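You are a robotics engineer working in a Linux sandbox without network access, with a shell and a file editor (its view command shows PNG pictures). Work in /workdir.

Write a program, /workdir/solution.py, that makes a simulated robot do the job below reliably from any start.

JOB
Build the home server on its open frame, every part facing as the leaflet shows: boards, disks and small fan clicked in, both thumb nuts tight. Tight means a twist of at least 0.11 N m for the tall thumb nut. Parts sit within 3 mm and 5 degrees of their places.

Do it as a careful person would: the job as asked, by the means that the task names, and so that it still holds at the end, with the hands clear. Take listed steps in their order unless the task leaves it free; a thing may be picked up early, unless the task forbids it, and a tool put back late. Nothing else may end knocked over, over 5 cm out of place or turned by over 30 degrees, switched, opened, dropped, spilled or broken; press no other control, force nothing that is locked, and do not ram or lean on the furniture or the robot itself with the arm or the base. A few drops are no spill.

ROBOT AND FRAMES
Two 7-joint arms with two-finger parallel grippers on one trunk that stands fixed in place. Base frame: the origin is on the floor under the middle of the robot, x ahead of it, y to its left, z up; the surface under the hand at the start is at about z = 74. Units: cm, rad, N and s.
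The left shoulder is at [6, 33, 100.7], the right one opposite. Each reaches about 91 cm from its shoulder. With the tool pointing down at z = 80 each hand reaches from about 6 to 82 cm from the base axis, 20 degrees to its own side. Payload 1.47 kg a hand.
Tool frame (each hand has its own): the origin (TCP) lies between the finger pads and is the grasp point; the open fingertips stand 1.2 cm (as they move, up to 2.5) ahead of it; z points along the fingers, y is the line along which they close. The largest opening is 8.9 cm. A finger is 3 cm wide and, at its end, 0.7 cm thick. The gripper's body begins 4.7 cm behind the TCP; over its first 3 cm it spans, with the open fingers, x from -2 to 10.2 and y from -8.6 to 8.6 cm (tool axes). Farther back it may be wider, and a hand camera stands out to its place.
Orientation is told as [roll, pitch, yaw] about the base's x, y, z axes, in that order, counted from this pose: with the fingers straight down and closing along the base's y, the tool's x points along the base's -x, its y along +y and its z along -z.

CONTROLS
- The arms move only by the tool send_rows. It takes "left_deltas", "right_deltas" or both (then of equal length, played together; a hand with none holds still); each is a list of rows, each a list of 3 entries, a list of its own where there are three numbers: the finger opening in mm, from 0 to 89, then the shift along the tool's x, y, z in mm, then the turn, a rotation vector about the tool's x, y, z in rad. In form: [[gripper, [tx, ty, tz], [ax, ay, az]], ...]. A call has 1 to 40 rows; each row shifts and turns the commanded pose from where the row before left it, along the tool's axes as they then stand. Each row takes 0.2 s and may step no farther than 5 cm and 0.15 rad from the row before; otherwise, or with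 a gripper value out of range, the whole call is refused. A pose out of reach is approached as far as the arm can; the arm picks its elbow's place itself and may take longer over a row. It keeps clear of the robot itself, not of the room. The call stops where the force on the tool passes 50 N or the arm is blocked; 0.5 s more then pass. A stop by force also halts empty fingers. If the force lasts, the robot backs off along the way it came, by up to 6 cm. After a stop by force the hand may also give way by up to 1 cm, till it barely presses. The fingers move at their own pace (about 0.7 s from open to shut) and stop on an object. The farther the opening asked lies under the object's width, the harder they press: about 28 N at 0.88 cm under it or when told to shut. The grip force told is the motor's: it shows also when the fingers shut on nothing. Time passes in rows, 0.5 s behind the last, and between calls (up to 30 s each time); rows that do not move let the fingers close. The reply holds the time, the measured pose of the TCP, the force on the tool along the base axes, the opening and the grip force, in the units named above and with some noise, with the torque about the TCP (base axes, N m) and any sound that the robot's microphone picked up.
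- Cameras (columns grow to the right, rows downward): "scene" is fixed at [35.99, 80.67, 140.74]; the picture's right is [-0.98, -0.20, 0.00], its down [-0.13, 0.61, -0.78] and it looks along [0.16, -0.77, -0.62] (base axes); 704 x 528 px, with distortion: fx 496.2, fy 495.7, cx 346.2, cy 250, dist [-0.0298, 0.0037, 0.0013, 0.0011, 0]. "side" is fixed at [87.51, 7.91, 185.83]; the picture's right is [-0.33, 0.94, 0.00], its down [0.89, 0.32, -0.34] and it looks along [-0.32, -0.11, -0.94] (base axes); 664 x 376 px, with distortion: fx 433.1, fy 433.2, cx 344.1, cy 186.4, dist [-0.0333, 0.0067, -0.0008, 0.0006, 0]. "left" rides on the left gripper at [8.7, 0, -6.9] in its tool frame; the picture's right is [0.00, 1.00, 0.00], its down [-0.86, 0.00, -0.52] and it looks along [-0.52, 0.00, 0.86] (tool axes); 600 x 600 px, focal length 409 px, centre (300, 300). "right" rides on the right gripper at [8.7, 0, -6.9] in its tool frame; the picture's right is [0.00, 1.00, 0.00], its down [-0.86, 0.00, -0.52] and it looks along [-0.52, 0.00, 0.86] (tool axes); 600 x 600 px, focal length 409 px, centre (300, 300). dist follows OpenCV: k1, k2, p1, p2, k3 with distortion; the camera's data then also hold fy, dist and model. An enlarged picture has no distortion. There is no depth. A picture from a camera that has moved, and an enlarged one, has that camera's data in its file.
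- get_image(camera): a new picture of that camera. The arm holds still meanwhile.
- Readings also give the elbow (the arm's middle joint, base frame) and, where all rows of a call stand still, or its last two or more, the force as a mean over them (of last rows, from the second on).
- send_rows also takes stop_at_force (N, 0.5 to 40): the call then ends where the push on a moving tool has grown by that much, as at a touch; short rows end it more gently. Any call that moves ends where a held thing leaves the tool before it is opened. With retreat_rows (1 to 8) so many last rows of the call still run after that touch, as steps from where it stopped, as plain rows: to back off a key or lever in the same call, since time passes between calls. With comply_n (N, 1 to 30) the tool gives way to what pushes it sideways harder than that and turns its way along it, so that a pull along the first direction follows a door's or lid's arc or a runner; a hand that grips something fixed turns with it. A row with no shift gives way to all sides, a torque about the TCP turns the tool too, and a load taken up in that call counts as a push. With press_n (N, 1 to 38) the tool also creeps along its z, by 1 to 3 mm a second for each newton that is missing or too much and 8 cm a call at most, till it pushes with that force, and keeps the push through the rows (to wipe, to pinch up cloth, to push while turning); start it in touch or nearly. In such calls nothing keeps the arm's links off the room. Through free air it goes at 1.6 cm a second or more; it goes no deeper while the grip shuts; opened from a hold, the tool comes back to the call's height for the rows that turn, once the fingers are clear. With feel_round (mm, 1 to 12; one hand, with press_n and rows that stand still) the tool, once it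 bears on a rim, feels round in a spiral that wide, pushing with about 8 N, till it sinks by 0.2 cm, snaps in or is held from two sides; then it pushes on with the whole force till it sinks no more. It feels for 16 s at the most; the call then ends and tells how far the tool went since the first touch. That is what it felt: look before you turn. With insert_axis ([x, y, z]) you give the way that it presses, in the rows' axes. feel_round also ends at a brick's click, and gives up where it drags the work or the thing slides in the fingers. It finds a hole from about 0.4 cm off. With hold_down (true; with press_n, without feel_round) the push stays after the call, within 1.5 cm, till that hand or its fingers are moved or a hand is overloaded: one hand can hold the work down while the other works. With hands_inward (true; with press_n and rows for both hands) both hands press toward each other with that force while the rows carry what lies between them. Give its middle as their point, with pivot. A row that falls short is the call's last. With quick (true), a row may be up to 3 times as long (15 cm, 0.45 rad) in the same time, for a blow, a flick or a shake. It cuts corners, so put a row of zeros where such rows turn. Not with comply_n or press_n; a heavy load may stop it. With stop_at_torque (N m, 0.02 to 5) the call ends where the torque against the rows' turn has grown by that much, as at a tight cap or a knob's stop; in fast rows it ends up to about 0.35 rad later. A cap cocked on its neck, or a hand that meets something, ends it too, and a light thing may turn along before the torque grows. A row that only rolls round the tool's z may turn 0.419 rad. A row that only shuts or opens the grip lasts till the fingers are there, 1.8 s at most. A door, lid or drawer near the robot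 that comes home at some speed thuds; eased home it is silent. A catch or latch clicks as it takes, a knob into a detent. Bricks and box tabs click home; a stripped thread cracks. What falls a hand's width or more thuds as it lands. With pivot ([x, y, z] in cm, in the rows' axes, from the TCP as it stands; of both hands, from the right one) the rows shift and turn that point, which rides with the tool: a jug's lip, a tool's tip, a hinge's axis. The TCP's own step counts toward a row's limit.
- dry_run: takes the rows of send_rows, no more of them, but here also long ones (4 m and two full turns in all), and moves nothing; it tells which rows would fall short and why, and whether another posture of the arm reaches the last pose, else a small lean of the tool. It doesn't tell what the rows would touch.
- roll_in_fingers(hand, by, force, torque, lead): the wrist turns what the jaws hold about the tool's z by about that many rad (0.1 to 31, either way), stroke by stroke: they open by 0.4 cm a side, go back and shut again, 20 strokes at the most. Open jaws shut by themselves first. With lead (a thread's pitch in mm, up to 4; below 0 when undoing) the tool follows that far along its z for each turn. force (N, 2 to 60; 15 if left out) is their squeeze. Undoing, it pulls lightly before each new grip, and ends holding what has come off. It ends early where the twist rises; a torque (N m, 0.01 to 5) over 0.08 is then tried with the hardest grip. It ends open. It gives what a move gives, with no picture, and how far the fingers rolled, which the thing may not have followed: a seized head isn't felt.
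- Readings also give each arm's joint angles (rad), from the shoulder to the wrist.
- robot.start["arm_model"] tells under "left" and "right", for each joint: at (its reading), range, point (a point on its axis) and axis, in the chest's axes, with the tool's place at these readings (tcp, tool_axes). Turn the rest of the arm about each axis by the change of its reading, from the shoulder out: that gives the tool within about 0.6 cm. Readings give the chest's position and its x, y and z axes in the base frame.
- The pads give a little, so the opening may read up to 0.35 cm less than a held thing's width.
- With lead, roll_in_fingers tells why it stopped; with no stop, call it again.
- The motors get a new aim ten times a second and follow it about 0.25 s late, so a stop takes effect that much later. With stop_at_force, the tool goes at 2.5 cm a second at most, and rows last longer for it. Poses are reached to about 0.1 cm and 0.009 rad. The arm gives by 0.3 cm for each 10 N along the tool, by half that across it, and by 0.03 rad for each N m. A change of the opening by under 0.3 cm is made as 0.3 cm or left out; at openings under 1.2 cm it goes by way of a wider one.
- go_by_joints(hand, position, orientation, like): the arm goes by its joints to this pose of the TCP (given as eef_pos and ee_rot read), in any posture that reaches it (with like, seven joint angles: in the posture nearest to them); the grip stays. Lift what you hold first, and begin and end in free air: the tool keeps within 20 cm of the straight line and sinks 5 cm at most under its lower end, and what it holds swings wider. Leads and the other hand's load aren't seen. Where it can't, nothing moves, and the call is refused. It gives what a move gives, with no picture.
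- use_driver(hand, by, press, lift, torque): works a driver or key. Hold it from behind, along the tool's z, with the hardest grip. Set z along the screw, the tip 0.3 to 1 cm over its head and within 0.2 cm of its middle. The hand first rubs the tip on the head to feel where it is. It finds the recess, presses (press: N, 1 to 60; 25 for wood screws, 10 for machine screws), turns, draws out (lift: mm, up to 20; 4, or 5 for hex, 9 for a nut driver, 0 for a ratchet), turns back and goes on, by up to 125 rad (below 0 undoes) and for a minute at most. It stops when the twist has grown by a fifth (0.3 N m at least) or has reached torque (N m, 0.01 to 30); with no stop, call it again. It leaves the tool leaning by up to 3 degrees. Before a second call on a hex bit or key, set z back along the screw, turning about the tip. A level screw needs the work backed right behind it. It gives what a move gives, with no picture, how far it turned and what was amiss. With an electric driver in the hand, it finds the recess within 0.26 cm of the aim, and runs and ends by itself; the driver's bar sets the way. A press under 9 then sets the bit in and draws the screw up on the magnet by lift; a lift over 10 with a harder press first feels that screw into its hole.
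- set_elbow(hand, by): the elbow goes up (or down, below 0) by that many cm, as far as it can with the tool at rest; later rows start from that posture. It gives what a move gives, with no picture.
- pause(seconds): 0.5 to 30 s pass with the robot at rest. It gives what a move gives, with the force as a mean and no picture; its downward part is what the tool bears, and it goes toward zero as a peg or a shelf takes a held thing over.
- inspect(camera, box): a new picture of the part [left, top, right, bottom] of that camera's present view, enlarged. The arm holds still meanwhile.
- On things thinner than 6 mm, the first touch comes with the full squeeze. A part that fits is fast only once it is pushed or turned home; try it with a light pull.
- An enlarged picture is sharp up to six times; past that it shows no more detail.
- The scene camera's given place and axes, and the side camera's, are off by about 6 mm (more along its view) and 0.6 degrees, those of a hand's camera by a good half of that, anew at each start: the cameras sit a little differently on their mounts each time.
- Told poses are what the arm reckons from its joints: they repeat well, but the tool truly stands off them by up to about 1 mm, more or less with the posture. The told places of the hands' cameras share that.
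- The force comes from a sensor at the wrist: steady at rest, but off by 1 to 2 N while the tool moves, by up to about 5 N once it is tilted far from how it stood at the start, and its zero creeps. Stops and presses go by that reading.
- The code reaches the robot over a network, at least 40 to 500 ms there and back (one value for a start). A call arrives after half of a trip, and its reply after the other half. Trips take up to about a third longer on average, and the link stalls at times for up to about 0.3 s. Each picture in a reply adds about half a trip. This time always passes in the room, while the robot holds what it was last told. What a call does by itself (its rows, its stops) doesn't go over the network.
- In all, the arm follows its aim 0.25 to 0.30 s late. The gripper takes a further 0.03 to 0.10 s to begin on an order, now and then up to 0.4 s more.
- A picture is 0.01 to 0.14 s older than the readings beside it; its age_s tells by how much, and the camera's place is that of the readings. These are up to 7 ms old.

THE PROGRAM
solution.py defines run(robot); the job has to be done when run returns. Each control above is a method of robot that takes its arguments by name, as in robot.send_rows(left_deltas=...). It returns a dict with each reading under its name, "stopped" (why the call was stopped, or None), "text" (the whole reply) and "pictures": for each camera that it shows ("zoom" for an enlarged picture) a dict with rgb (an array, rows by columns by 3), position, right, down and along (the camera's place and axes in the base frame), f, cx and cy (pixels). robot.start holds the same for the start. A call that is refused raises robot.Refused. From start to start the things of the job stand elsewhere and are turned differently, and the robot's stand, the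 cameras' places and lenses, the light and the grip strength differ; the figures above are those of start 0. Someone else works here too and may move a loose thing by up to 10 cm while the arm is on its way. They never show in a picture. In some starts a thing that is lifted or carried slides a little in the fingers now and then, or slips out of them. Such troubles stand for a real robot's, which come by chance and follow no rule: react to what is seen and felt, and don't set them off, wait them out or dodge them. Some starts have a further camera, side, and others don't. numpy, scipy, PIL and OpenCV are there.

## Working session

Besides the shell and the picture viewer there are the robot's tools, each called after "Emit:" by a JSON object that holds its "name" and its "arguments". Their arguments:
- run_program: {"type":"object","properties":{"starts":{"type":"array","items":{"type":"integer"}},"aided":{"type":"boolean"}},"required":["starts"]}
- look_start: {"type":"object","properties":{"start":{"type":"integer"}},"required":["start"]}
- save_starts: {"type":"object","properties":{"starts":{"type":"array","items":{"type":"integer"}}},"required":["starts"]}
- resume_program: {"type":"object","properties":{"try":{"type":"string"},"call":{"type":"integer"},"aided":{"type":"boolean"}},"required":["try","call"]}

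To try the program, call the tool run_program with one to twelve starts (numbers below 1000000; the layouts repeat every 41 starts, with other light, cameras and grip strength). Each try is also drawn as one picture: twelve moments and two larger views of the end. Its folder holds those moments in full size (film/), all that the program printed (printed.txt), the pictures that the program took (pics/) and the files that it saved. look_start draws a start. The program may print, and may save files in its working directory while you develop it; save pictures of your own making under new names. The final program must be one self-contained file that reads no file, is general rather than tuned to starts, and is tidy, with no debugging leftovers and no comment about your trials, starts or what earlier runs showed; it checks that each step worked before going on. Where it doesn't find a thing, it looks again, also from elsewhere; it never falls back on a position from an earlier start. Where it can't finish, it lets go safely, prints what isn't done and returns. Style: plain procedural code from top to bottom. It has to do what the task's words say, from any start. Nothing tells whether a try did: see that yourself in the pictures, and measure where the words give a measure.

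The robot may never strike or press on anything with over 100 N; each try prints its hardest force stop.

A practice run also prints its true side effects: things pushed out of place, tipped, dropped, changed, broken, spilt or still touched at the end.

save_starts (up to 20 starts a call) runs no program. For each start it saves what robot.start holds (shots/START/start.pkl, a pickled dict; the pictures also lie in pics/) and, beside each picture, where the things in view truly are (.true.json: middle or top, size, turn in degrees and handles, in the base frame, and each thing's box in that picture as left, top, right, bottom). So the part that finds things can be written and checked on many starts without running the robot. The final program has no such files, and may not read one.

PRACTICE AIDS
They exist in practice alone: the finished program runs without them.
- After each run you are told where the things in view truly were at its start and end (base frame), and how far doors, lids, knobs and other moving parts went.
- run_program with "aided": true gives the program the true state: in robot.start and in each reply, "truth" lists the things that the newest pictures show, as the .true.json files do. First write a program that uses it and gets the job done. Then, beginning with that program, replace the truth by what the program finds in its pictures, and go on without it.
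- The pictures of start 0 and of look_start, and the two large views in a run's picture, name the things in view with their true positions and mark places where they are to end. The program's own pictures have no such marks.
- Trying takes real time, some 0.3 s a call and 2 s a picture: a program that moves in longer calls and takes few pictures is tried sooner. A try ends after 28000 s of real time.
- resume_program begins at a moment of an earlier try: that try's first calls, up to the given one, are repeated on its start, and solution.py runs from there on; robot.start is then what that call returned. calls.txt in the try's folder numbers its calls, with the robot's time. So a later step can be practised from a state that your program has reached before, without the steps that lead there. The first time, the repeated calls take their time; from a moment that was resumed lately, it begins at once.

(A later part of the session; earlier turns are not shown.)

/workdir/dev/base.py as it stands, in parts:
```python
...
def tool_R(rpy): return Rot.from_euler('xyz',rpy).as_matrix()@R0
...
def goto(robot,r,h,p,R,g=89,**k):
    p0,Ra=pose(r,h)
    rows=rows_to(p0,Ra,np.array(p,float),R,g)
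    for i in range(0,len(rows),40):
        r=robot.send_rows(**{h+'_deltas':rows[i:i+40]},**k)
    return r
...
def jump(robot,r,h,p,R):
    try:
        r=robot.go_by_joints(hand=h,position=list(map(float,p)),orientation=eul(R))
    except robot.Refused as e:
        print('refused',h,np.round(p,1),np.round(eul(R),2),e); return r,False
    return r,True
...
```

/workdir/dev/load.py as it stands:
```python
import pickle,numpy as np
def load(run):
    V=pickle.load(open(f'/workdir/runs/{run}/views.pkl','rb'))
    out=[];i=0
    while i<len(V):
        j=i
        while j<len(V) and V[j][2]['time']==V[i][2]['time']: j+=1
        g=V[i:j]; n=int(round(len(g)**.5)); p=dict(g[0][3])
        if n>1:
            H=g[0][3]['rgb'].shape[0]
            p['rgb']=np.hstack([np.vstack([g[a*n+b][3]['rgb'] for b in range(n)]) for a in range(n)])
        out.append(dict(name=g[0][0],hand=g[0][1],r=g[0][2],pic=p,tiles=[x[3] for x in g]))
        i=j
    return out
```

View /workdir/view/a.png

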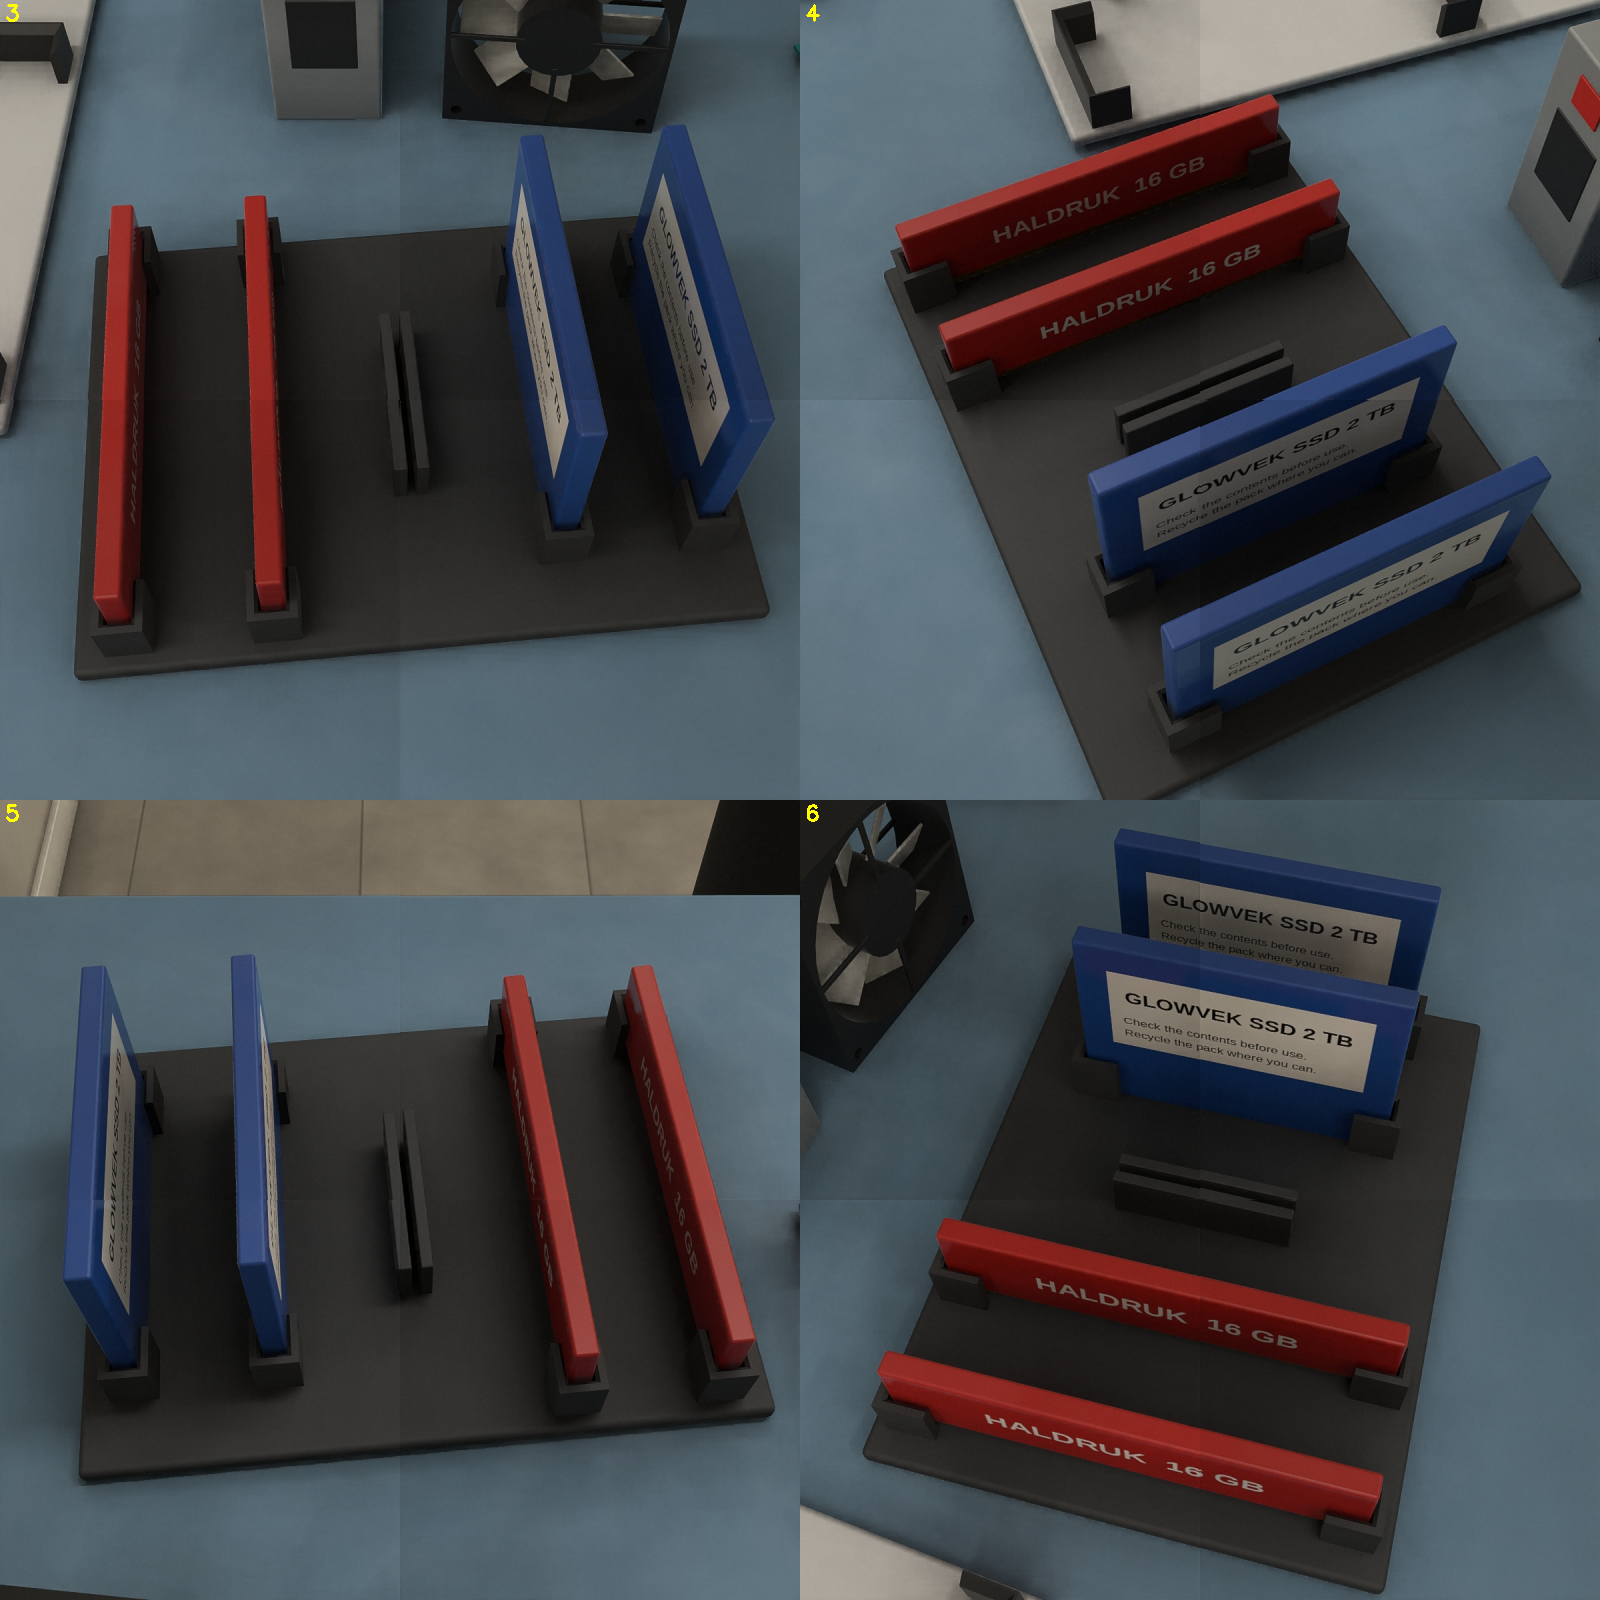

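View /workdir/view/b.png

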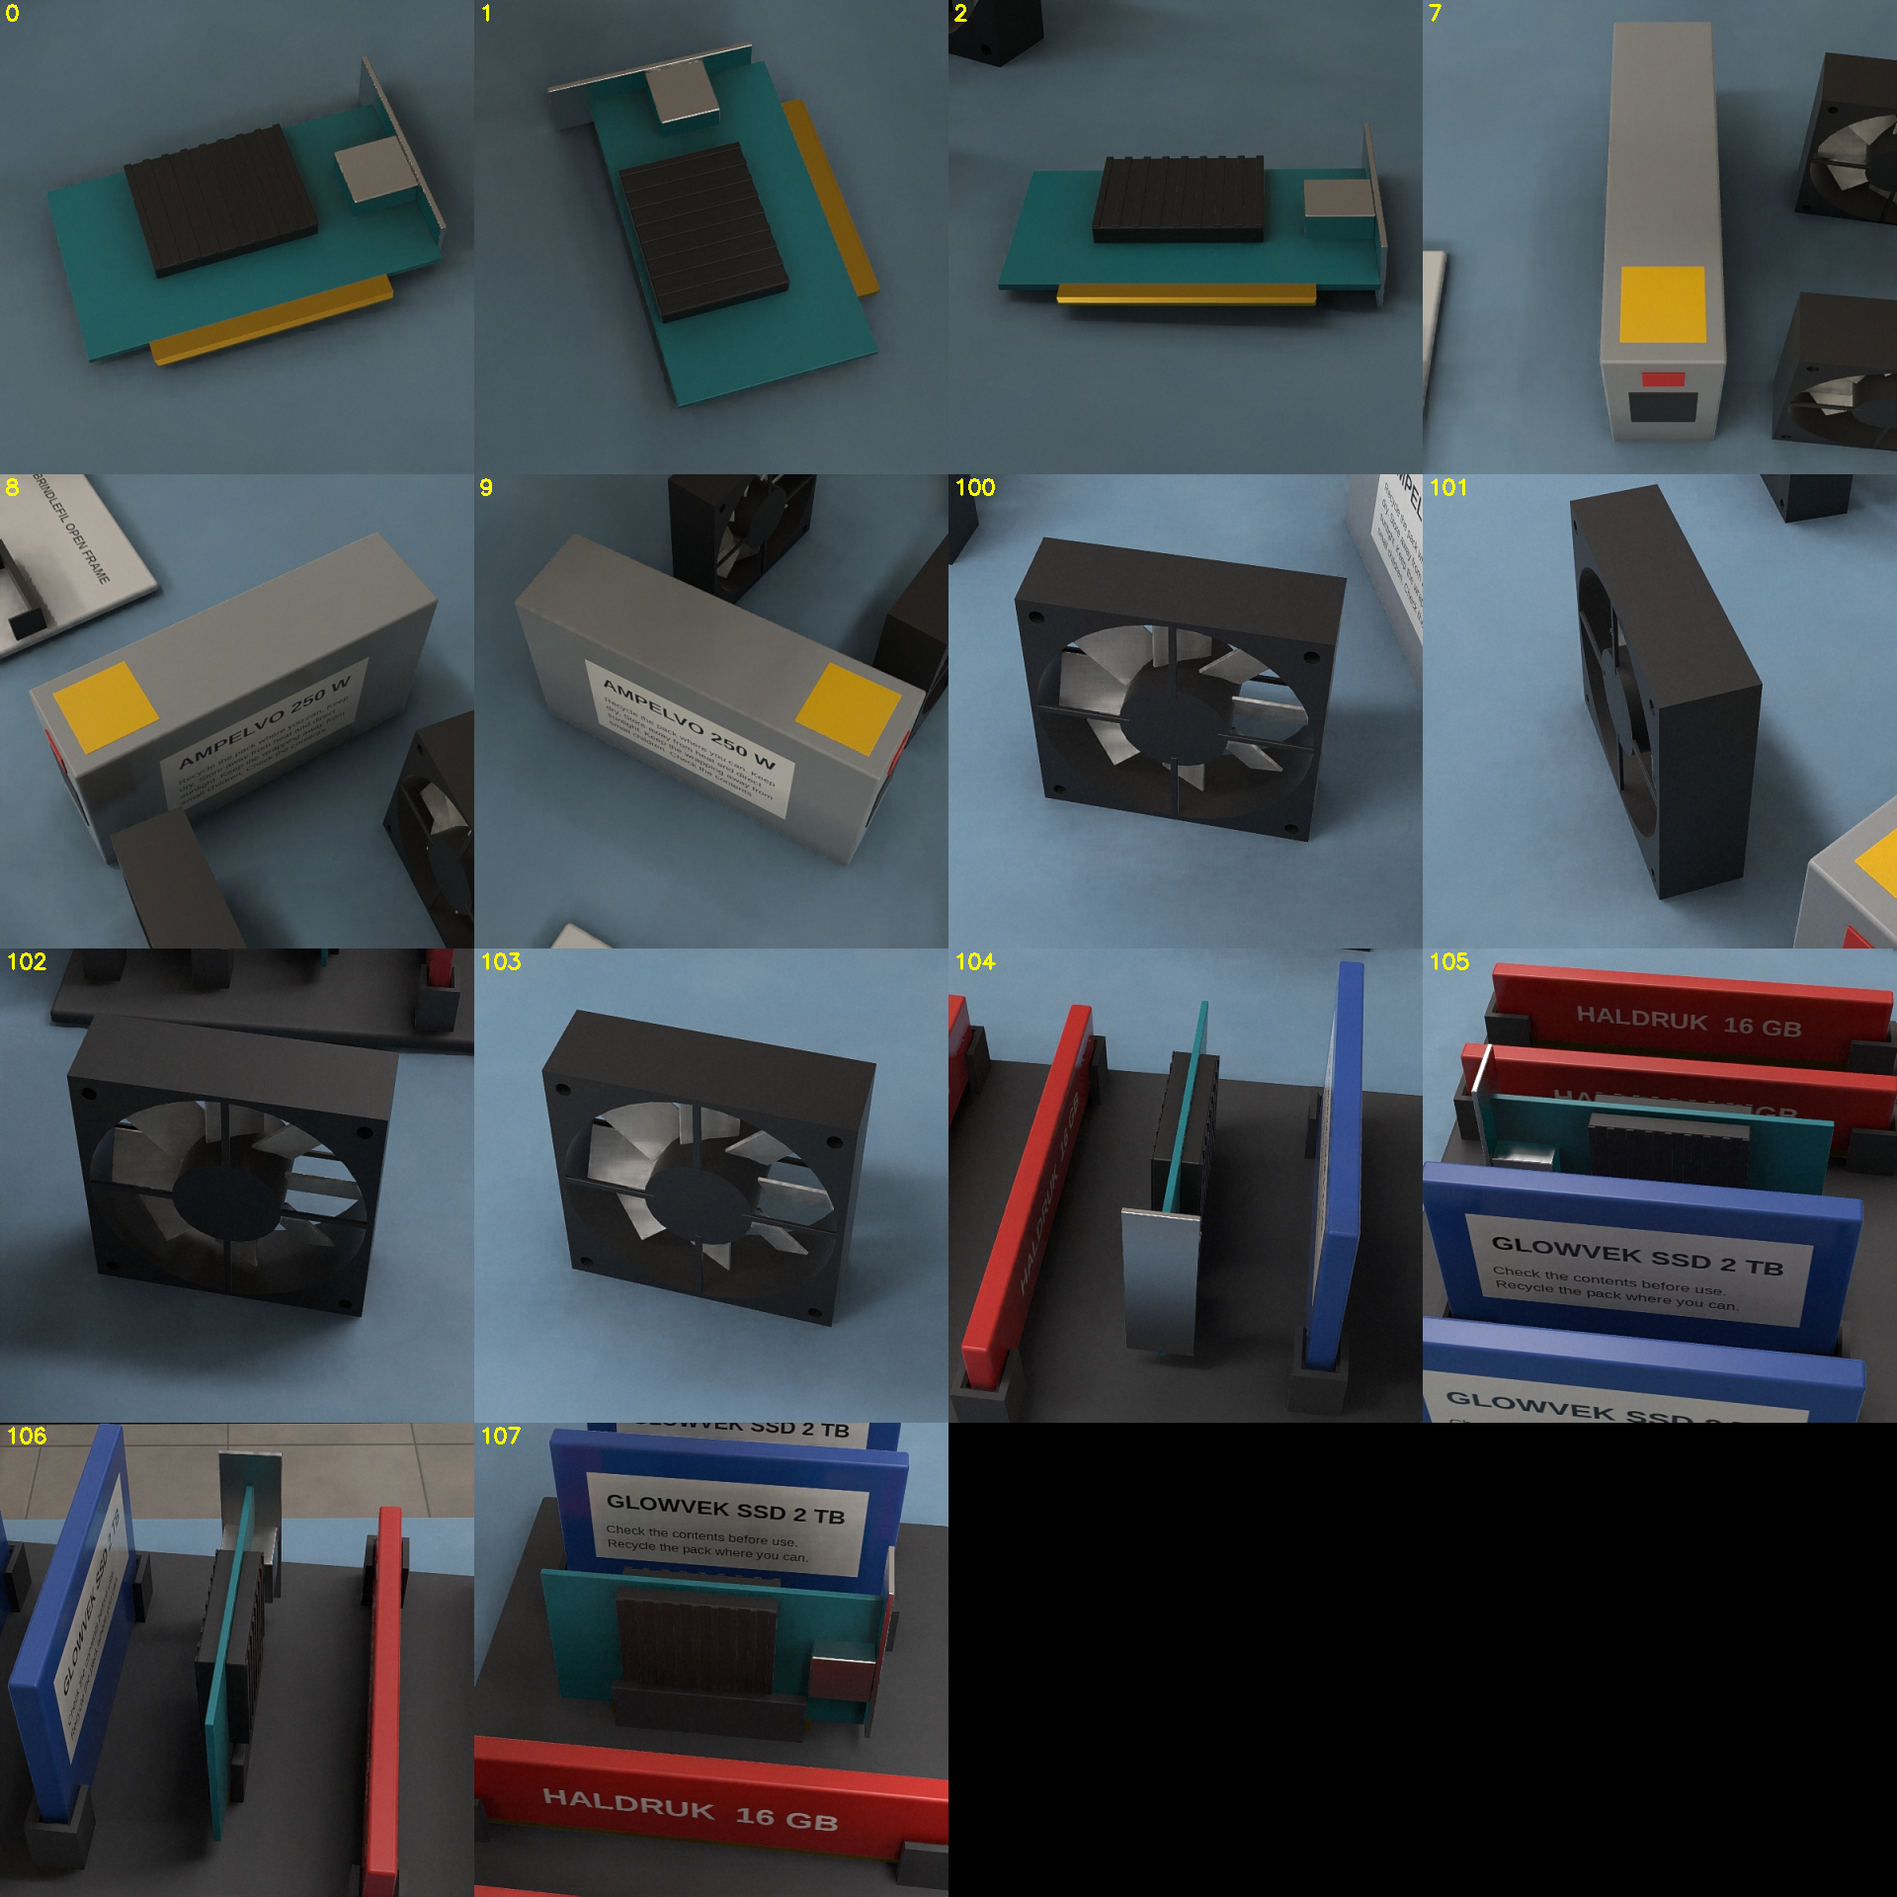

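View /workdir/view/c.png

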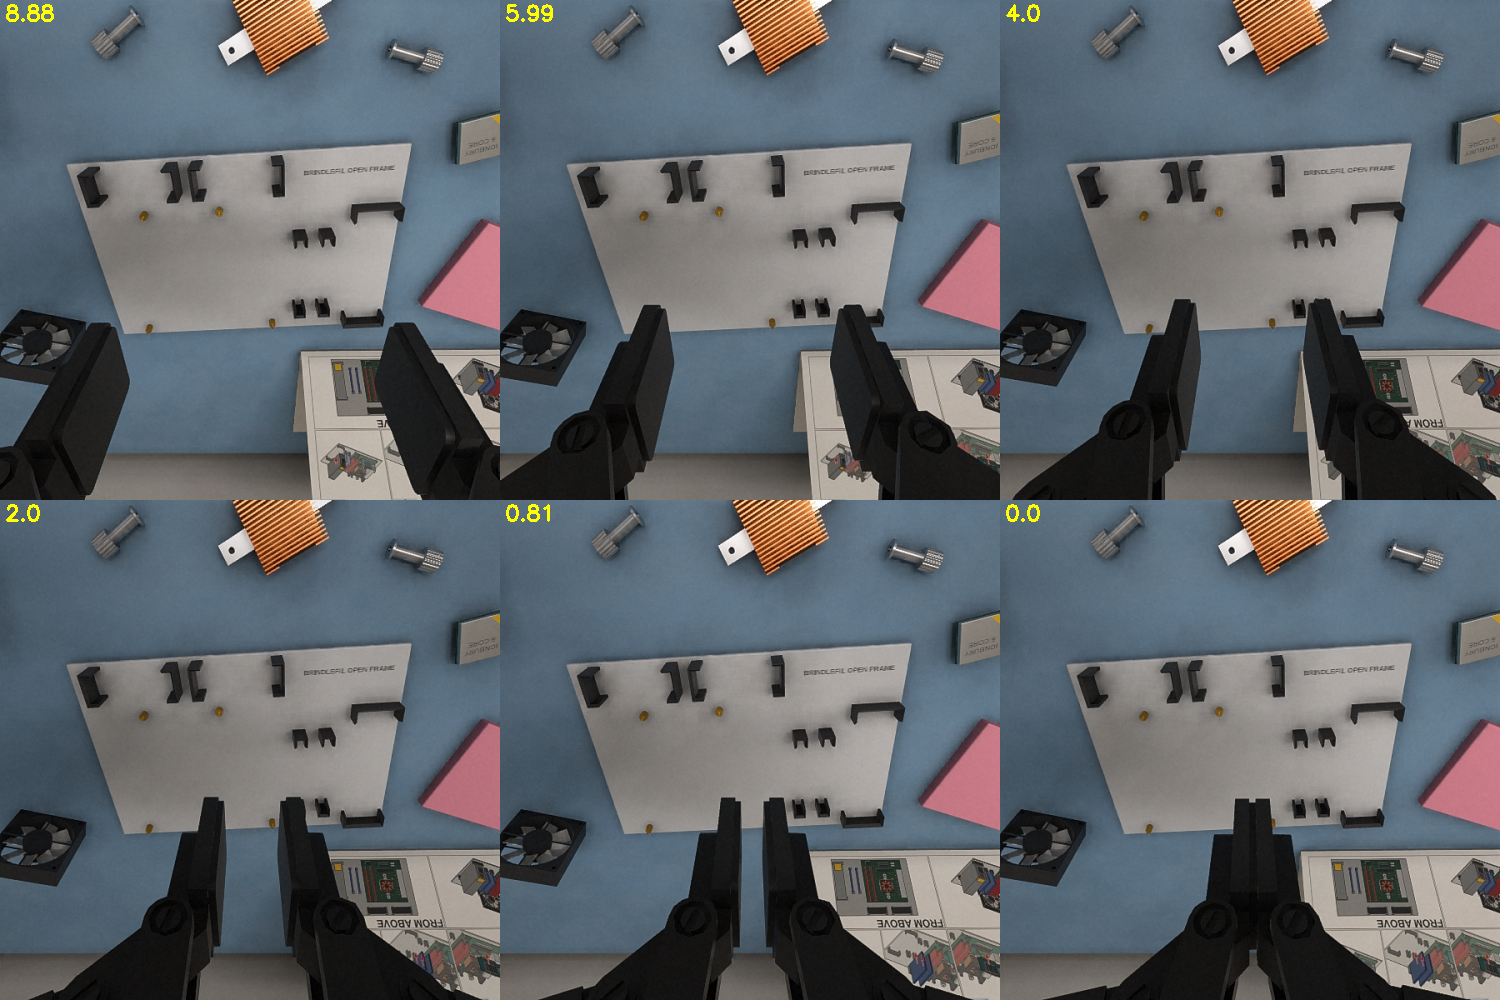

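```bash
cd /workdir; cat > dev/tri.py <<'E'
import sys; sys.path.insert(0,'/workdir/dev')
from load import *
from scipy.optimize import least_squares
from scipy.spatial.transform import Rotation as Rot
np.set_printoptions(precision=2,suppress=True,linewidth=200)
def solve(V,obs,size,cols,order,x6=None):
    names=list(obs); O=[]
    for k,n in enumerate(names):
        for (u,v) in obs[n]:
            i=order[int(v//size)*cols+int(u//size)]; p=V[i]['pic']; H=p['rgb'].shape[0]
            O.append((k,i,H-(u%size+.5)*H/size,H-(v%size+.5)*H/size))
    def res(x):
        e=x[:6] if x6 is None else x6
        X=x[6:].reshape(-1,3); r=[]
        for k,i,u,v in O:
            p=V[i]['pic']; R=np.column_stack([p['right'],p['down'],p['along']])
            c=p['position']+R@e[:3]; R=R@Rot.from_rotvec(e[3:]).as_matrix()
            q=R.T@(X[k]-c); r+=[p['f']*q[0]/q[2]+p['cx']-u,p['f']*q[1]/q[2]+p['cy']-v]
        return np.r_[r,x[:3]/.3,x[3:6]/.006]
    p=V[O[0][1]]['pic']; x0=np.r_[np.zeros(6),np.tile(p['position']+30*p['along'],len(names))]
    s=least_squares(res,x0,loss='soft_l1'); print('rms',np.sqrt(np.mean(s.fun**2)),s.x[:3],s.x[3:6]*1000)
    return dict(zip(names,s.x[6:].reshape(-1,3))),s.x[:6]
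def show(P,o,xdir,z):
    xdir=xdir.copy(); xdir[2]=0; xdir/=np.linalg.norm(xdir); R=np.column_stack([xdir,np.cross([0,0,1],xdir),[0,0,1]])
    print('origin',o,'yaw',np.degrees(np.arctan2(xdir[1],xdir[0])))
    print('; '.join(f'{n} {R.T@(p-[o[0],o[1],z])}' for n,p in P.items()))
if __name__=='__main__':
  V=load('009_start1')
  obs=dict(H1=[(121,801),(1144,235),(751,1187),(1763,1757)],H2=[(805,804),(1073,797),(194,1185),(1702,1191)],H3=[(290,240),(1709,324),(687,1752),(1092,1635)],H4=[(568,240),(1736,597),(343,1750),(1127,1347)],
  FL=[(88,833),(1122,215),(774,1167),(1796,1789)],FR=[(839,836),(1040,828),(172,1165),(1725,1171)],BR=[(768,221),(1791,836),(92,1778),(1124,1171)],BL=[(1723,221),(844,1783),(1043,1785)],
  ioBL=[(135,200),(1681,148),(870,1671),(1086,1755)],ioBR=[(226,201),(1689,218),(761,1671),(1098,1648)],ioFR=[(181,615),(1246,214),(721,1224),(1631,1650)],ioFL=[(76,615),(1251,144),(814,1224),(1636,1757)],
  stB=[(436,215),(1693,410),(505,1662),(1140,1424)],stF=[(428,523),(1330,409),(504,1310),(1512,1424)],
  sBL=[(348,327),(1595,372),(603,1604),(1230,1551)],sBR=[(526,327),(1604,538),(402,1603),(1243,1379)],sFR=[(528,487),(1411,536),(407,1424),(1428,1378)],sFL=[(339,485),(1415,371),(597,1424),(1427,1552)],
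  aFL=[(1179,645),(1636,1286)],aBL=[(1757,649),(1120,1285)],aBR=[(1762,680),(1122,1259)],aFR=[(1175,677),(1633,1260)],bFL=[(1169,745),(1631,1210)],bBL=[(1767,750),(1129,1209)],bBR=[(1772,786),(1131,1185)],bFR=[(1165,780),(1628,1186)],
  pBL=[(251,727),(651,1222)],pBR=[(544,728),(405,1221)],pFR=[(544,762),(406,1195)],pFL=[(249,761),(650,1196)],
  kBL=[(256,624),(661,1310)],kBR=[(569,625),(378,1309)],kFR=[(570,681),(379,1265)],kFL=[(252,680),(659,1265)],
  cBL=[(660,750),(309,1215)],cBR=[(750,750),(233,1215)],cFR=[(755,811),(235,1175)],cFL=[(662,811),(311,1175)],
  t1=[(304,489),(632,1443)],t2=[(302,532),(631,1400)],t3=[(349,533),(584,1400)],u1=[(358,439),(584,1487)],u2=[(356,481),(583,1443)],u3=[(401,481),(535,1443)],
  capF=[(242,555),(1346,296),(681,1357)],capB=[(266,288),(1634,297),(702,1654)],postB=[(438,246),(1681,436),(503,1679),(1154,1448)])
  P,e=solve(V,obs,950,2,[0,1,2,3]); show(P,(P['FL']+P['FR']+P['BR']+P['BL'])/4,P['FR']+P['BR']-P['FL']-P['BL'],75.4)
  obs=dict(FL=[(7,752),(1195,157),(852,1215),(1745,1892)],FR=[(930,784),(1075,912),(1673,1124)],BR=[(854,266),(1744,935),(8,1707),(1195,1114)],BL=[(118,250),(931,1729),(1074,1872)],
  S1=[(106,719),(775,1225),(1208,208),(1705,1776)],S2=[(545,733),(417,1219),(1160,532),(1671,1372)],S3=[(240,349),(741,1569),(1559,267),(1255,1679)],S4=[(427,353),(530,1564),(1564,426),(1275,1477)],
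  g1BL=[(146,218),(1683,162),(897,1708),(1070,1792)],g1FL=[(133,277),(1610,161),(884,1615),(1187,1794)],g1BRi=[(172,219),(1684,183),(867,1707)],
  g2BR=[(349,222),(1696,331),(561+30,1697)],g4BR=[(586,227),(1721,567),(337,1691),(1150,1304)],g4FR=[(586,287),(1620,565),(343,1602),(1230,1305)],
  d1B=[(612,399),(1497,591),(337,1470),(1357,1292)],d2B=[(720,401),(1496,696),(218,1468),(1362,1209)],d1F=[(612,664),(1202,583),(352,1239)],d2F=[(737,667),(1188,693),(250,1237)],
  pB1=[(759,355),(1571,769),(177,1543),(1309,1180)],pB2=[(879,357),(1573,918),(31,1540),(1314,1094)],pF1=[(783,742),(1108,755),(218,1195),(1670,1187)],pF2=[(939,747),(1085,904),(105,1193),(1663,1102)])
  P,e=solve(V,obs,950,2,[4,5,6,7]); show(P,(P['FL']+P['FR']+P['BR']+P['BL'])/4,P['FR']+P['BR']-P['FL']-P['BL'],74)
  V=load('009_start2')
  obs=dict(A=[(48,195),(687,411),(1046,173)],B=[(91,364),(888,355),(1011,288)],C=[(446,260),(773,63),(1395,287)],D=[(377,105),(599,100)],G1=[(160,366),(890,293),(1070,303)],G2=[(398,297),(812,101),(1332,303)],
  hft=[(126,168),(670,320),(1120,158)],hfb=[(158,272),(798,287),(1106,232)],hnb=[(321,228),(748,144),(1279,231)],hnt=[(283,126),(627,173),(1279,157)],
  cft=[(339,153),(669,124),(1320,182)],cfb=[(355,206),(728,109),(1321,219)],cnb=[(423,190),(710,61),(1392,219)],bt=[(369,58),(556,91),(1384,125)],bb=[(450,230),(761,45),(1402,249)])
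  P,e=solve(V,obs,480,4,[0,1,2]); show(P,(P['B']+P['C'])/2,P['B']-P['C'],74)
  obs=dict(FL=[(74,674),(884,270),(863,1452+0)][:2]+[(637,1015)][:0],FR=[(769,607),(1480,1025)],BL=[(96,257),(775,1410),(863,1452)],BR=[(79,1474),(1581,584)],
   m1F=[(114,596),(900,228),(643,966),(1383,1483)],m1B=[(122,206),(1275,100),(743,1340),(882,1361)],d2F=[(762,420),(1168,633),(93,966),(1440,892)],d2B=[(675,125),(1543,466),(78,1278),(1118,835)],
   r1=[(398,469),(1116,414),(409,1110),(1294,1212)],r2=[(385,313),(1283,344),(427,1267),(1116,1176)],r3=[(422,467),(1124,430),(390,1113),(1297,1196)],g1=[(92,628),(891,255),(1378,1524)])
  P,e=solve(V,obs,800,2,[3,4,5,6]); show(P,(P['FL']+P['FR']+P['BR']+P['BL'])/4,P['FR']+P['BR']-P['FL']-P['BL'],74)
E
python3 dev/tri.py
```

```text
rms 0.8385455399804005 [-0.21  0.38  0.04] [0.76 4.18 1.54]
origin [65.86 39.72 75.83] yaw -80.45690766696158
H1 [-7.79 -7.79  0.49]; H2 [ 7.79 -7.79  0.49]; H3 [-5.01  7.79  0.43]; H4 [2.81 7.8  0.43]; FL [-8.49 -8.49  0.44]; FR [ 8.48 -8.48  0.47]; BR [8.48 8.48 0.42]; BL [-8.48  8.49  0.41]; ioBL [-8.41  6.73  3.6 ]; ioBR [-6.16  6.75  3.57]; ioFR [-6.16 -4.42  3.62]; ioFL [-8.4  -4.41  3.63]; stB [-0.82  6.49  3.31]; stF [-0.81 -2.1   3.34]; sBL [-3.14  4.54  1.09]; sBR [1.55 4.54 1.08]; sFR [ 1.55 -0.15  1.09]; sFL [-3.15 -0.13  1.12]; aFL [ 4.34 -5.61  1.02]; aBL [4.31 8.02 1.04]; aBR [5.08 8.03 1.11]; aFR [ 5.13 -5.6   1.06]; bFL [ 6.72 -5.61  1.07]; bBL [6.7  8.   1.09]; bBR [7.51 8.03 1.08]; bFR [ 7.51 -5.61  1.08]; pBL [-4.86 -6.21  1.08]; pBR [ 1.83 -6.21  1.09]; pFR [ 1.82 -7.    1.17]; pFL [-4.84 -7.01  1.15]; kBL [-5.   -3.64  0.78]; kBR [ 2.49 -3.64  0.78]; kFR [ 2.49 -5.01  0.77]; kFL [-5.   -5.02  0.79]; cBL [ 4.5  -6.63  0.75]; cBR [ 6.57 -6.62  0.75]; cFR [ 6.6  -7.98  0.71]; cFL [ 4.49 -7.99  0.71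]; t1 [-4.11  0.07  0.46]; t2 [-4.11 -1.13  0.49]; t3 [-2.92 -1.14  0.46]; u1 [-2.81  1.38  0.69]; u2 [-2.81  0.19  0.7 ]; u3 [-1.64  0.19  0.7 ]; capF [-5.38 -2.01  1.15]; capB [-5.39  5.7   1.15]; postB [-0.8   6.47  1.94]
rms 5.44039687882033 [-0.16 -0.   -0.07] [-1.67  3.36  2.45]
origin [58.16  9.2  74.44] yaw -91.76178822084358
FL [-16.64 -11.3    0.47]; FR [ 16.62 -11.36   0.45]; BR [16.67 11.36  0.43]; BL [-16.65  11.3    0.42]; S1 [-13.01 -10.14   1.16]; S2 [  2.85 -10.14   1.13]; S3 [-10.16   5.72   1.16]; S4 [-2.24  5.73  1.13]; g1BL [-14.51  11.07   3.08]; g1FL [-14.51   7.87   3.1 ]; g1BRi [-13.52  11.08   2.93]; g2BR [-5.65 10.96  3.15]; g4BR [ 4.4  11.07  3.01]; g4FR [4.42 7.89 3.02]; d1B [5.39 2.84 2.66]; d2B [9.52 2.83 2.91]; d1F [ 5.37 -7.93  2.58]; d2F [ 9.55 -7.9   2.69]; pB1 [11.61  5.49  1.97]; pB2 [16.4   5.45  2.16]; pF1 [ 11.52 -10.49   2.16]; pF2 [ 16.42 -10.48   2.19]
rms 0.9893197125688334 [ 0.1  -0.31  0.05] [2.77 1.97 1.99]
origin [ 69.52 -55.14  74.81] yaw 106.68317354004756
A [ 4.4  -4.87  0.66]; B [ 4.4  -0.    0.61]; C [-4.4  -0.    1.01]; D [-4.38 -4.77  1.18]; G1 [2.91 0.59 0.72]; G2 [-2.94  0.59  0.95]; hft [ 2.37 -4.69  1.28]; hfb [ 2.35 -1.57  1.17]; hnb [-1.76 -1.52  1.38]; hnt [-1.76 -4.66  1.46]; cft [-2.78 -3.3   1.64]; cfb [-2.75 -1.74  1.61]; cnb [-4.41 -1.73  1.66]; bt [-4.49 -5.82  1.83]; bb [-4.49 -0.34  1.81]
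rms 2.5557112370515553 [ 0.08  0.01 -0.04] [ 4.71  2.29 -0.32]
origin [ 55.89 -33.95  75.29] yaw -84.498977123395
FL [-9.71 -7.28  1.31]; FR [ 9.68 -7.26  1.35]; BL [-9.67  7.28  1.18]; BR [9.71 7.26 1.32]; m1F [-8.08 -6.46  4.63]; m1B [-8.12  6.47  4.57]; d2F [ 8.22 -4.88  8.11]; d2B [8.23 4.81 8.09]; r1 [-0.3  -2.75  2.99]; r2 [-0.28  2.74  2.98]; r3 [ 0.32 -2.73  2.95]; g1 [-8.66 -6.73  3.18]
```

```bash
cd /workdir; cat dev/base.py > solution.py; cat >> solution.py <<'E'
import pickle,time
def run(robot):
    r=robot.start
    T={}
    for t in r['truth']: T.setdefault(t['name'],[]).append(t)
    fx=T['open computer frame'][0]['centre'][0]
    out=[]
    def keep(n,q): out.append((n,'x',{k:v for k,v in r.items() if k!='pictures'},list(q['pictures'].values())[0]))
    def pr(n,h='left'): print(n,r['time'],r[h+'_eef_pos'],r[h+'_ee_rot'],r[h+'_joint angles'],r[h+'_wrist_force'],r['stopped'])
    if fx==58.2:   # gripper pictures
        r,_=jump(robot,r,'left',[45,25,105],tool_R([0,0,-np.pi/2])@Rot.from_rotvec([0,-0.9,0]).as_matrix() if 0 else Rot.from_euler('z',-np.pi/2).as_matrix()@tool_R([0,-0.9,0]))
        for yaw,g in((0,89),(0,20),(np.pi/2,20),(np.pi,20)):
            r,_=jump(robot,r,'right',[45,-8,100],tool_R([0,0,yaw]))
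            r=robot.send_rows(right_deltas=[[g,[0,0,0],[0,0,0]]])
            keep('g',robot.get_image(camera='left'))
    elif fx==66.5:  # tracking
        pr('start')
        for d in ([20,0,0],[0.5,0,0],[0.5,0,0],[-0.5,0,0],[-0.5,0,0],[0,0.3,0],[0,0.3,0],[0,0,0],[0,0,0]):
            r=robot.send_rows(left_deltas=[[89,d,[0,0,0]]]); pr(d)
        r=robot.send_rows(left_deltas=[[89,[-30,30,0],[0,0,-0.14]]]*4); pr('big')
        r=robot.pause(seconds=0.5); pr('pause')
        r=robot.pause(seconds=1); pr('pause')
        r=robot.send_rows(left_deltas=[[89,[0,0,0],[0,0,0]]]); pr('zero')
        r,_=jump(robot,r,'right',[35,-45,105],tool_R([0,0,3.0]))
        r=goto(robot,r,'left',[55,30,98],tool_R([0,0,2]))
        for k in range(3):
          for p,y in(([60,0,98],3),([35,0,95],4),([40,60,95],3),([55,30,98],2)):
            r=goto(robot,r,'left',p,tool_R([0,0,y])); pr('loop')
    else:  # frame loose?
        c=np.array(T['open computer frame'][0]['centre'])
        r,_=jump(robot,r,'left',[35,40,105],tool_R([0,0,3.0]))
        r,_=jump(robot,r,'right',[c[0]+15,c[1]-8,95],tool_R([0,0,np.pi/2]))
        r=goto(robot,r,'right',[c[0]+14,c[1]-8,78],tool_R([0,0,np.pi/2]),g=0); pr('above','right')
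        r=robot.send_rows(right_deltas=[[0,[0,0,3],[0,0,0]]]*8,stop_at_force=4); pr('touch','right'); print(r['text'][:300])
        r=robot.send_rows(right_deltas=[[0,[0,0,-1.5],[0,0,0]]]); pr('up','right')
        for i in range(8):
            r=robot.send_rows(right_deltas=[[0,[0,-5,0],[0,0,0]]]*2 if tool_R(r['right_ee_rot'])[0,1]>0 else [[0,[0,5,0],[0,0,0]]]*2,stop_at_force=25); pr('pull','right')
        r=robot.send_rows(right_deltas=[[0,[0,0,-30],[0,0,0]]]*3)
    pickle.dump(out,open('views.pkl','wb'))
E
```

```text
(no output)
```

Emit:
{"name": "run_program", "arguments": {"starts": [1,2,9], "aided": true}}

```text
start 1: the program ran to its end; ended at 19 s after 13 calls; force stops 0; side effects: none; picture: runs/010_start1/film.png
truly, at the start (base frame, cm): open computer frame middle [58.2, 9.2, 75.7], turned -92.0 degrees; processor middle [52.2, 34.0, 75.3], turned -97.0 degrees; copper cooler middle [52.0, 56.1, 75.8], turned 90.0 degrees; large case fan middle [60.2, -23.3, 78.0], turned -78.0 degrees; large case fan middle [73.5, -23.8, 78.0], turned -115.0 degrees; power supply middle [68.2, -13.3, 78.1], turned -95.0 degrees; motherboard middle [65.9, 39.7, 77.1], turned -80.0 degrees; small orange fan middle [41.9, 54.7, 74.7], turned -66.0 degrees; tall thumb nut middle [40.4, -7.0, 74.8], turned -150.0 degrees; tall thumb nut middle [42.4, 45.6, 74.8], turned -152.0 degrees; red memory stick middle [46.4, -15.1, 76.3], turned -83.0 degrees; blue disk middle [47.8, -27.5, 78.1], turned -83.0 degrees; red memory stick middle [46.8, -19.2, 76.3], turned -83.0 degrees; blue disk middle [48.3, -31.7, 78.1], turned -83.0 degrees; network card middle [71.1, -39.3, 74.7], turned 137.0 degrees; slotted parts holder middle [47.3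, -23.4, 75.2], turned -83.0 degrees
truly, at the end (base frame, cm): open computer frame middle [58.2, 9.2, 75.7], turned -92.0 degrees; processor middle [52.2, 34.0, 75.3], turned -97.0 degrees; copper cooler middle [52.0, 56.1, 75.8], turned 90.0 degrees; large case fan middle [60.2, -23.3, 78.0], turned -78.0 degrees; large case fan middle [73.5, -23.8, 78.0], turned -115.0 degrees; power supply middle [68.2, -13.3, 78.1], turned -95.0 degrees; motherboard middle [65.9, 39.7, 77.1], turned -80.0 degrees; small orange fan middle [41.9, 54.7, 74.7], turned -66.0 degrees; tall thumb nut middle [40.4, -7.0, 74.8], turned -150.0 degrees; tall thumb nut middle [42.4, 45.6, 74.8], turned -152.0 degrees; red memory stick middle [46.4, -15.1, 76.3], turned -83.0 degrees; blue disk middle [47.8, -27.5, 78.1], turned -83.0 degrees; red memory stick middle [46.8, -19.2, 76.3], turned -83.0 degrees; blue disk middle [48.3, -31.7, 78.1], turned -83.0 degrees; network card middle [71.1, -39.3, 74.7], turned 137.0 degrees; slotted parts holder middle [47.3, -23.4, 75.2], turned -83.0 degrees

start 2: the program ran to its end; ended at 58 s after 27 calls; force stops 0; side effects: none; picture: runs/010_start2/film.png
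truly, at the start (base frame, cm): open computer frame middle [66.5, -5.0, 75.7], turned -90.0 degrees; processor middle [47.1, 14.1, 75.3], turned -86.0 degrees; copper cooler middle [48.6, 27.4, 75.8], turned -98.0 degrees; large case fan middle [70.3, -39.6, 78.0], turned -96.0 degrees; large case fan middle [80.8, -41.4, 78.0], turned -99.0 degrees; power supply middle [76.8, -31.2, 78.1], turned -90.0 degrees; motherboard middle [61.7, 42.5, 75.7], turned 100.0 degrees; small orange fan middle [46.3, 42.0, 74.7], turned 17.0 degrees; tall thumb nut middle [52.5, 19.6, 74.8], turned 148.0 degrees; tall thumb nut middle [48.2, -7.2, 74.8], turned -23.0 degrees; red memory stick middle [55.0, -25.7, 76.3], turned -84.0 degrees; blue disk middle [56.2, -38.2, 78.1], turned -84.0 degrees; red memory stick middle [55.4, -29.9, 76.3], turned -84.0 degrees; blue disk middle [56.7, -42.4, 78.1], turned -84.0 degrees; network card middle [72.0, -54.5, 74.7], turned 107.0 degrees; slotted parts holder middle [55.8, -34.0, 75.2], turned -84.0 degrees
truly, at the end (base frame, cm): open computer frame middle [66.5, -5.0, 75.7], turned -90.0 degrees; processor middle [47.1, 14.1, 75.3], turned -86.0 degrees; copper cooler middle [48.6, 27.4, 75.8], turned -98.0 degrees; large case fan middle [70.3, -39.6, 78.0], turned -96.0 degrees; large case fan middle [80.8, -41.4, 78.0], turned -99.0 degrees; power supply middle [76.8, -31.2, 78.1], turned -90.0 degrees; motherboard middle [61.7, 42.5, 75.7], turned 100.0 degrees; small orange fan middle [46.3, 42.0, 74.7], turned 17.0 degrees; tall thumb nut middle [52.5, 19.6, 74.8], turned 148.0 degrees; tall thumb nut middle [48.2, -7.2, 74.8], turned -23.0 degrees; red memory stick middle [55.0, -25.7, 76.3], turned -84.0 degrees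; blue disk middle [56.2, -38.2, 78.1], turned -84.0 degrees; red memory stick middle [55.4, -29.9, 76.3], turned -84.0 degrees; blue disk middle [56.7, -42.4, 78.1], turned -84.0 degrees; network card middle [72.0, -54.5, 74.7], turned 107.0 degrees; pink foam pad middle [68.5, 25.0, 74.7], turned -90.0 degrees
703, -0.293, -0.014, 2.035, -0.003, 1.4, -2.45] [0.0, 0.2, 0.0] None
[0, 0.3, 0] 7.5 [36.31, 8.08, 107.38] [0.0, 0.0, 0.0] [0.703, -0.291, -0.014, 2.033, -0.003, 1.4, -2.45] [0.0, 0.1, -0.1] None
[0, 0, 0] 8.5 [36.31, 8.08, 107.39] [0.0, 0.0, 0.0] [0.703, -0.293, -0.014, 2.035, -0.003, 1.4, -2.45] [0.0, 0.0, -0.1] None
[0, 0, 0] 9.6 [36.31, 8.08, 107.39] [0.0, 0.0, 0.0] [0.703, -0.293, -0.014, 2.033, -0.003, 1.4, -2.45] [0.1, 0.0, -0.1] None
big 11.2 [45.48, 22.17, 107.43] [0.0, -0.002, 0.562] [0.49, -0.243, -0.194, 1.983, -0.049, 1.396, -2.269] [-0.3, 0.2, -0.1] None
pause 12.4 [45.44, 22.13, 107.43] [0.0, -0.004, 0.559] [0.492, -0.243, -0.192, 1.983, -0.051, 1.395, -2.269] [-0.1, 0.2, 0.1] None
pause 14.2 [45.44, 22.13, 107.43] [0.0, -0.004, 0.559] [0.492, -0.243, -0.192, 1.983, -0.051, 1.395, -2.269] [-0.2, 0.2, 0.2] None
zero 15.3 [45.44, 22.13, 107.43] [0.0, -0.004, 0.559] [0.492, -0.243, -0.192, 1.983, -0.051, 1.395, -2.269] [-0.1, 0.2, 0.0] None
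loop 24.5 [59.86, -0.1, 97.98] [-0.002, 0.002, 2.995] [0.667, 0.588, -0.175, 1.201, 0.096, 1.361, 0.354] [0.0, 0.3, 0.2] None
loop 27.1 [35.03, 0.01, 95.03] [-0.003, -0.002, -2.281] [0.972, -0.079, -0.12, 2.178, -0.009, 1.044, 1.717] [0.0, 0.1, 0.3] None
loop 30.7 [40.02, 60.05, 94.92] [0.009, 0.002, 2.998] [0.855, -0.599, -1.333, 2.159, -0.614, 1.218, -0.333] [0.3, 0.0, 0.5] None
loop 33.2 [55.1, 29.93, 97.76] [-0.002, -0.005, 2.0] [1.888, -0.475, -1.616, 1.904, -0.504, 1.258, -0.705] [0.1, 0.5, -0.1] None
loop 35.6 [59.97, 0.03, 98.05] [0.002, 0.0, 3.006] [3.056, -0.89, -1.953, 1.152, -0.805, 1.56, 0.789] [0.1, 0.9, -0.3] None
loop 38.0 [35.03, 0.12, 94.91] [0.005, 0.004, -2.288] [2.26, -0.379, -1.299, 2.175, -0.415, 1.108, 2.028] [0.3, 0.1, 0.1] None
loop 41.7 [39.98, 60.03, 95.2] [0.002, -0.002, 3.006] [1.183, -1.403, -1.143, 2.077, -1.203, 1.852, 0.072] [-0.2, 0.4, 0.0] None
loop 44.4 [54.9, 29.83, 97.89] [0.0, -0.005, 1.995] [2.04, -1.239, -1.229, 1.833, -1.154, 1.798, -0.309] [-0.3, 0.6, 0.3] None
loop 47.6 [60.05, 0.13, 97.9] [0.002, 0.001, 3.002] [3.007, -1.061, -1.672, 1.136, -1.068, 1.695, 0.867] [-0.1, 0.3, 0.5] None
loop 50.9 [34.99, -0.09, 95.05] [0.0, 0.002, -2.286] [2.501, -0.845, -1.326, 2.115, -0.834, 1.382, 2.347] [0.2, 0.4, -0.1] None
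loop 54.5 [39.92, 60.16, 95.03] [0.002, -0.005, 3.006] [1.314, -1.646, -1.016, 2.061, -1.358, 2.098, 0.134] [0.0, 0.0, 0.3] None
loop 57.8 [54.85, 29.91, 98.02] [-0.005, -0.003, 1.998] [2.126, -1.433, -1.1, 1.822, -1.307, 1.986, -0.25] [-0.3, 0.2, 0.1] None

start 9: the program ran to its end; ended at 21 s after 14 calls; force stops 0; side effects: none; picture: runs/010_start9/film.png
truly, at the start (base frame, cm): open computer frame middle [61.5, 5.0, 75.7], turned -90.0 degrees; processor middle [43.3, 31.6, 75.3], turned -113.0 degrees; copper cooler middle [41.2, 13.2, 75.8], turned -1.0 degrees; large case fan middle [61.0, -29.6, 78.0], turned -86.0 degrees; large case fan middle [80.1, -16.8, 78.0], turned -71.0 degrees; power supply middle [67.7, -21.3, 78.1], turned -90.0 degrees; motherboard middle [60.4, 43.0, 77.1], turned 89.0 degrees; small orange fan middle [44.9, 46.6, 74.7], turned -170.0 degrees; tall thumb nut middle [41.7, 3.1, 74.8], turned -29.0 degrees; tall thumb nut middle [64.1, 27.7, 74.8], turned 51.0 degrees; red memory stick middle [48.2, -15.6, 76.3], turned -91.0 degrees; blue disk middle [47.9, -28.2, 78.1], turned -91.0 degrees; red memory stick middle [48.1, -19.8, 76.3], turned -91.0 degrees; blue disk middle [47.8, -32.4, 78.1], turned -91.0 degrees; network card middle [71.9, -30.7, 74.7], turned 40.0 degrees; slotted parts holder middle [48.0, -24.0, 75.2], turned -91.0 degrees
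truly, at the end (base frame, cm): open computer frame middle [61.5, 5.0, 75.7], turned -90.0 degrees; processor middle [43.3, 31.6, 75.3], turned -113.0 degrees; copper cooler middle [41.2, 13.2, 75.8], turned -1.0 degrees; large case fan middle [61.0, -29.6, 78.0], turned -86.0 degrees; large case fan middle [80.1, -16.8, 78.0], turned -71.0 degrees; power supply middle [67.7, -21.3, 78.1], turned -90.0 degrees; motherboard middle [60.4, 43.0, 77.1], turned 89.0 degrees; small orange fan middle [44.9, 46.6, 74.7], turned -170.0 degrees; tall thumb nut middle [41.7, 3.1, 74.8], turned -29.0 degrees; tall thumb nut middle [64.1, 27.7, 74.8], turned 51.0 degrees; red memory stick middle [48.2, -15.6, 76.3], turned -91.0 degrees; blue disk middle [47.9, -28.2, 78.1], turned -91.0 degrees; red memory stick middle [48.1, -19.8, 76.3], turned -91.0 degrees; blue disk middle [47.8, -32.4, 78.1], turned -91.0 degrees; network card middle [71.9, -30.7, 74.7], turned 40.0 degrees; slotted parts holder middle [48.0, -24.0, 75.2], turned -91.0 degrees
refused right [76.5 -3.  95. ] [0.   0.   1.57] it found no way there; nothing moved
above 7.1 [63.83, -9.89, 86.52] [-0.002, 0.0, 0.899] [-0.424, 1.408, 1.667, 1.391, -1.429, 1.693, -3.058] [0.0, -0.1, -0.3] None
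touch 10.2 [63.86, -9.94, 84.16] [-0.002, 0.0, 0.899] [-0.435, 1.431, 1.632, 1.412, -1.445, 1.653, -3.053] [0.0, 0.1, 0.1] None
time: 10.2
left_eef_pos: [34.98, 39.99, 104.97]
left_ee_rot: [0.002, -0.002, 3.002]
left_wrist_force: [0.0, 0.5, 0.3]
left_moment: [-0.07, -0.01, -0.01]
left_gripper_width: 8.88
left_gripper_force: 0.1
left_joint angles: [-0.424, -0.628, 0.138, 2.354, 0.082, 1.414, -0.466]
left_elbow: [-5.6, 27.01, 
up 11.1 [63.86, -9.94, 84.28] [-0.002, 0.0, 0.899] [-0.435, 1.429, 1.632, 1.412, -1.443, 1.655, -3.053] [0.0, -0.1, -0.1] None
pull 12.2 [63.02, -9.36, 84.26] [-0.002, 0.0, 0.899] [-0.44, 1.426, 1.632, 1.443, -1.438, 1.649, -3.028] [0.3, -0.1, 0.0] None
pull 13.3 [62.29, -8.73, 84.24] [-0.002, 0.0, 0.899] [-0.44, 1.443, 1.651, 1.468, -1.454, 1.663, -3.004] [-0.1, 0.1, 0.2] None
pull 14.4 [61.46, -8.11, 84.24] [-0.002, 0.0, 0.899] [-0.442, 1.44, 1.649, 1.494, -1.449, 1.66, -2.978] [0.2, -0.2, -0.1] None
pull 15.5 [60.74, -7.51, 84.25] [-0.002, 0.0, 0.899] [-0.442, 1.436, 1.649, 1.515, -1.443, 1.656, -2.957] [0.2, -0.2, -0.1] None
pull 16.6 [59.95, -6.85, 84.21] [-0.002, 0.0, 0.899] [-0.442, 1.433, 1.648, 1.538, -1.438, 1.653, -2.934] [0.2, 0.1, 0.1] None
pull 17.7 [59.16, -6.31, 84.25] [-0.002, 0.0, 0.899] [-0.442, 1.429, 1.648, 1.562, -1.433, 1.649, -2.909] [0.2, 0.0, 0.0] None
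pull 18.8 [58.39, -5.62, 84.23] [-0.002, 0.0, 0.899] [-0.438, 1.428, 1.646, 1.58, -1.428, 1.646, -2.889] [0.2, 0.1, -0.1] None
pull 19.8 [57.61, -4.95, 84.34] [-0.002, 0.0, 0.899] [-0.435, 1.422, 1.648, 1.599, -1.422, 1.642, -2.866] [0.3, 0.0, 0.1] None
```

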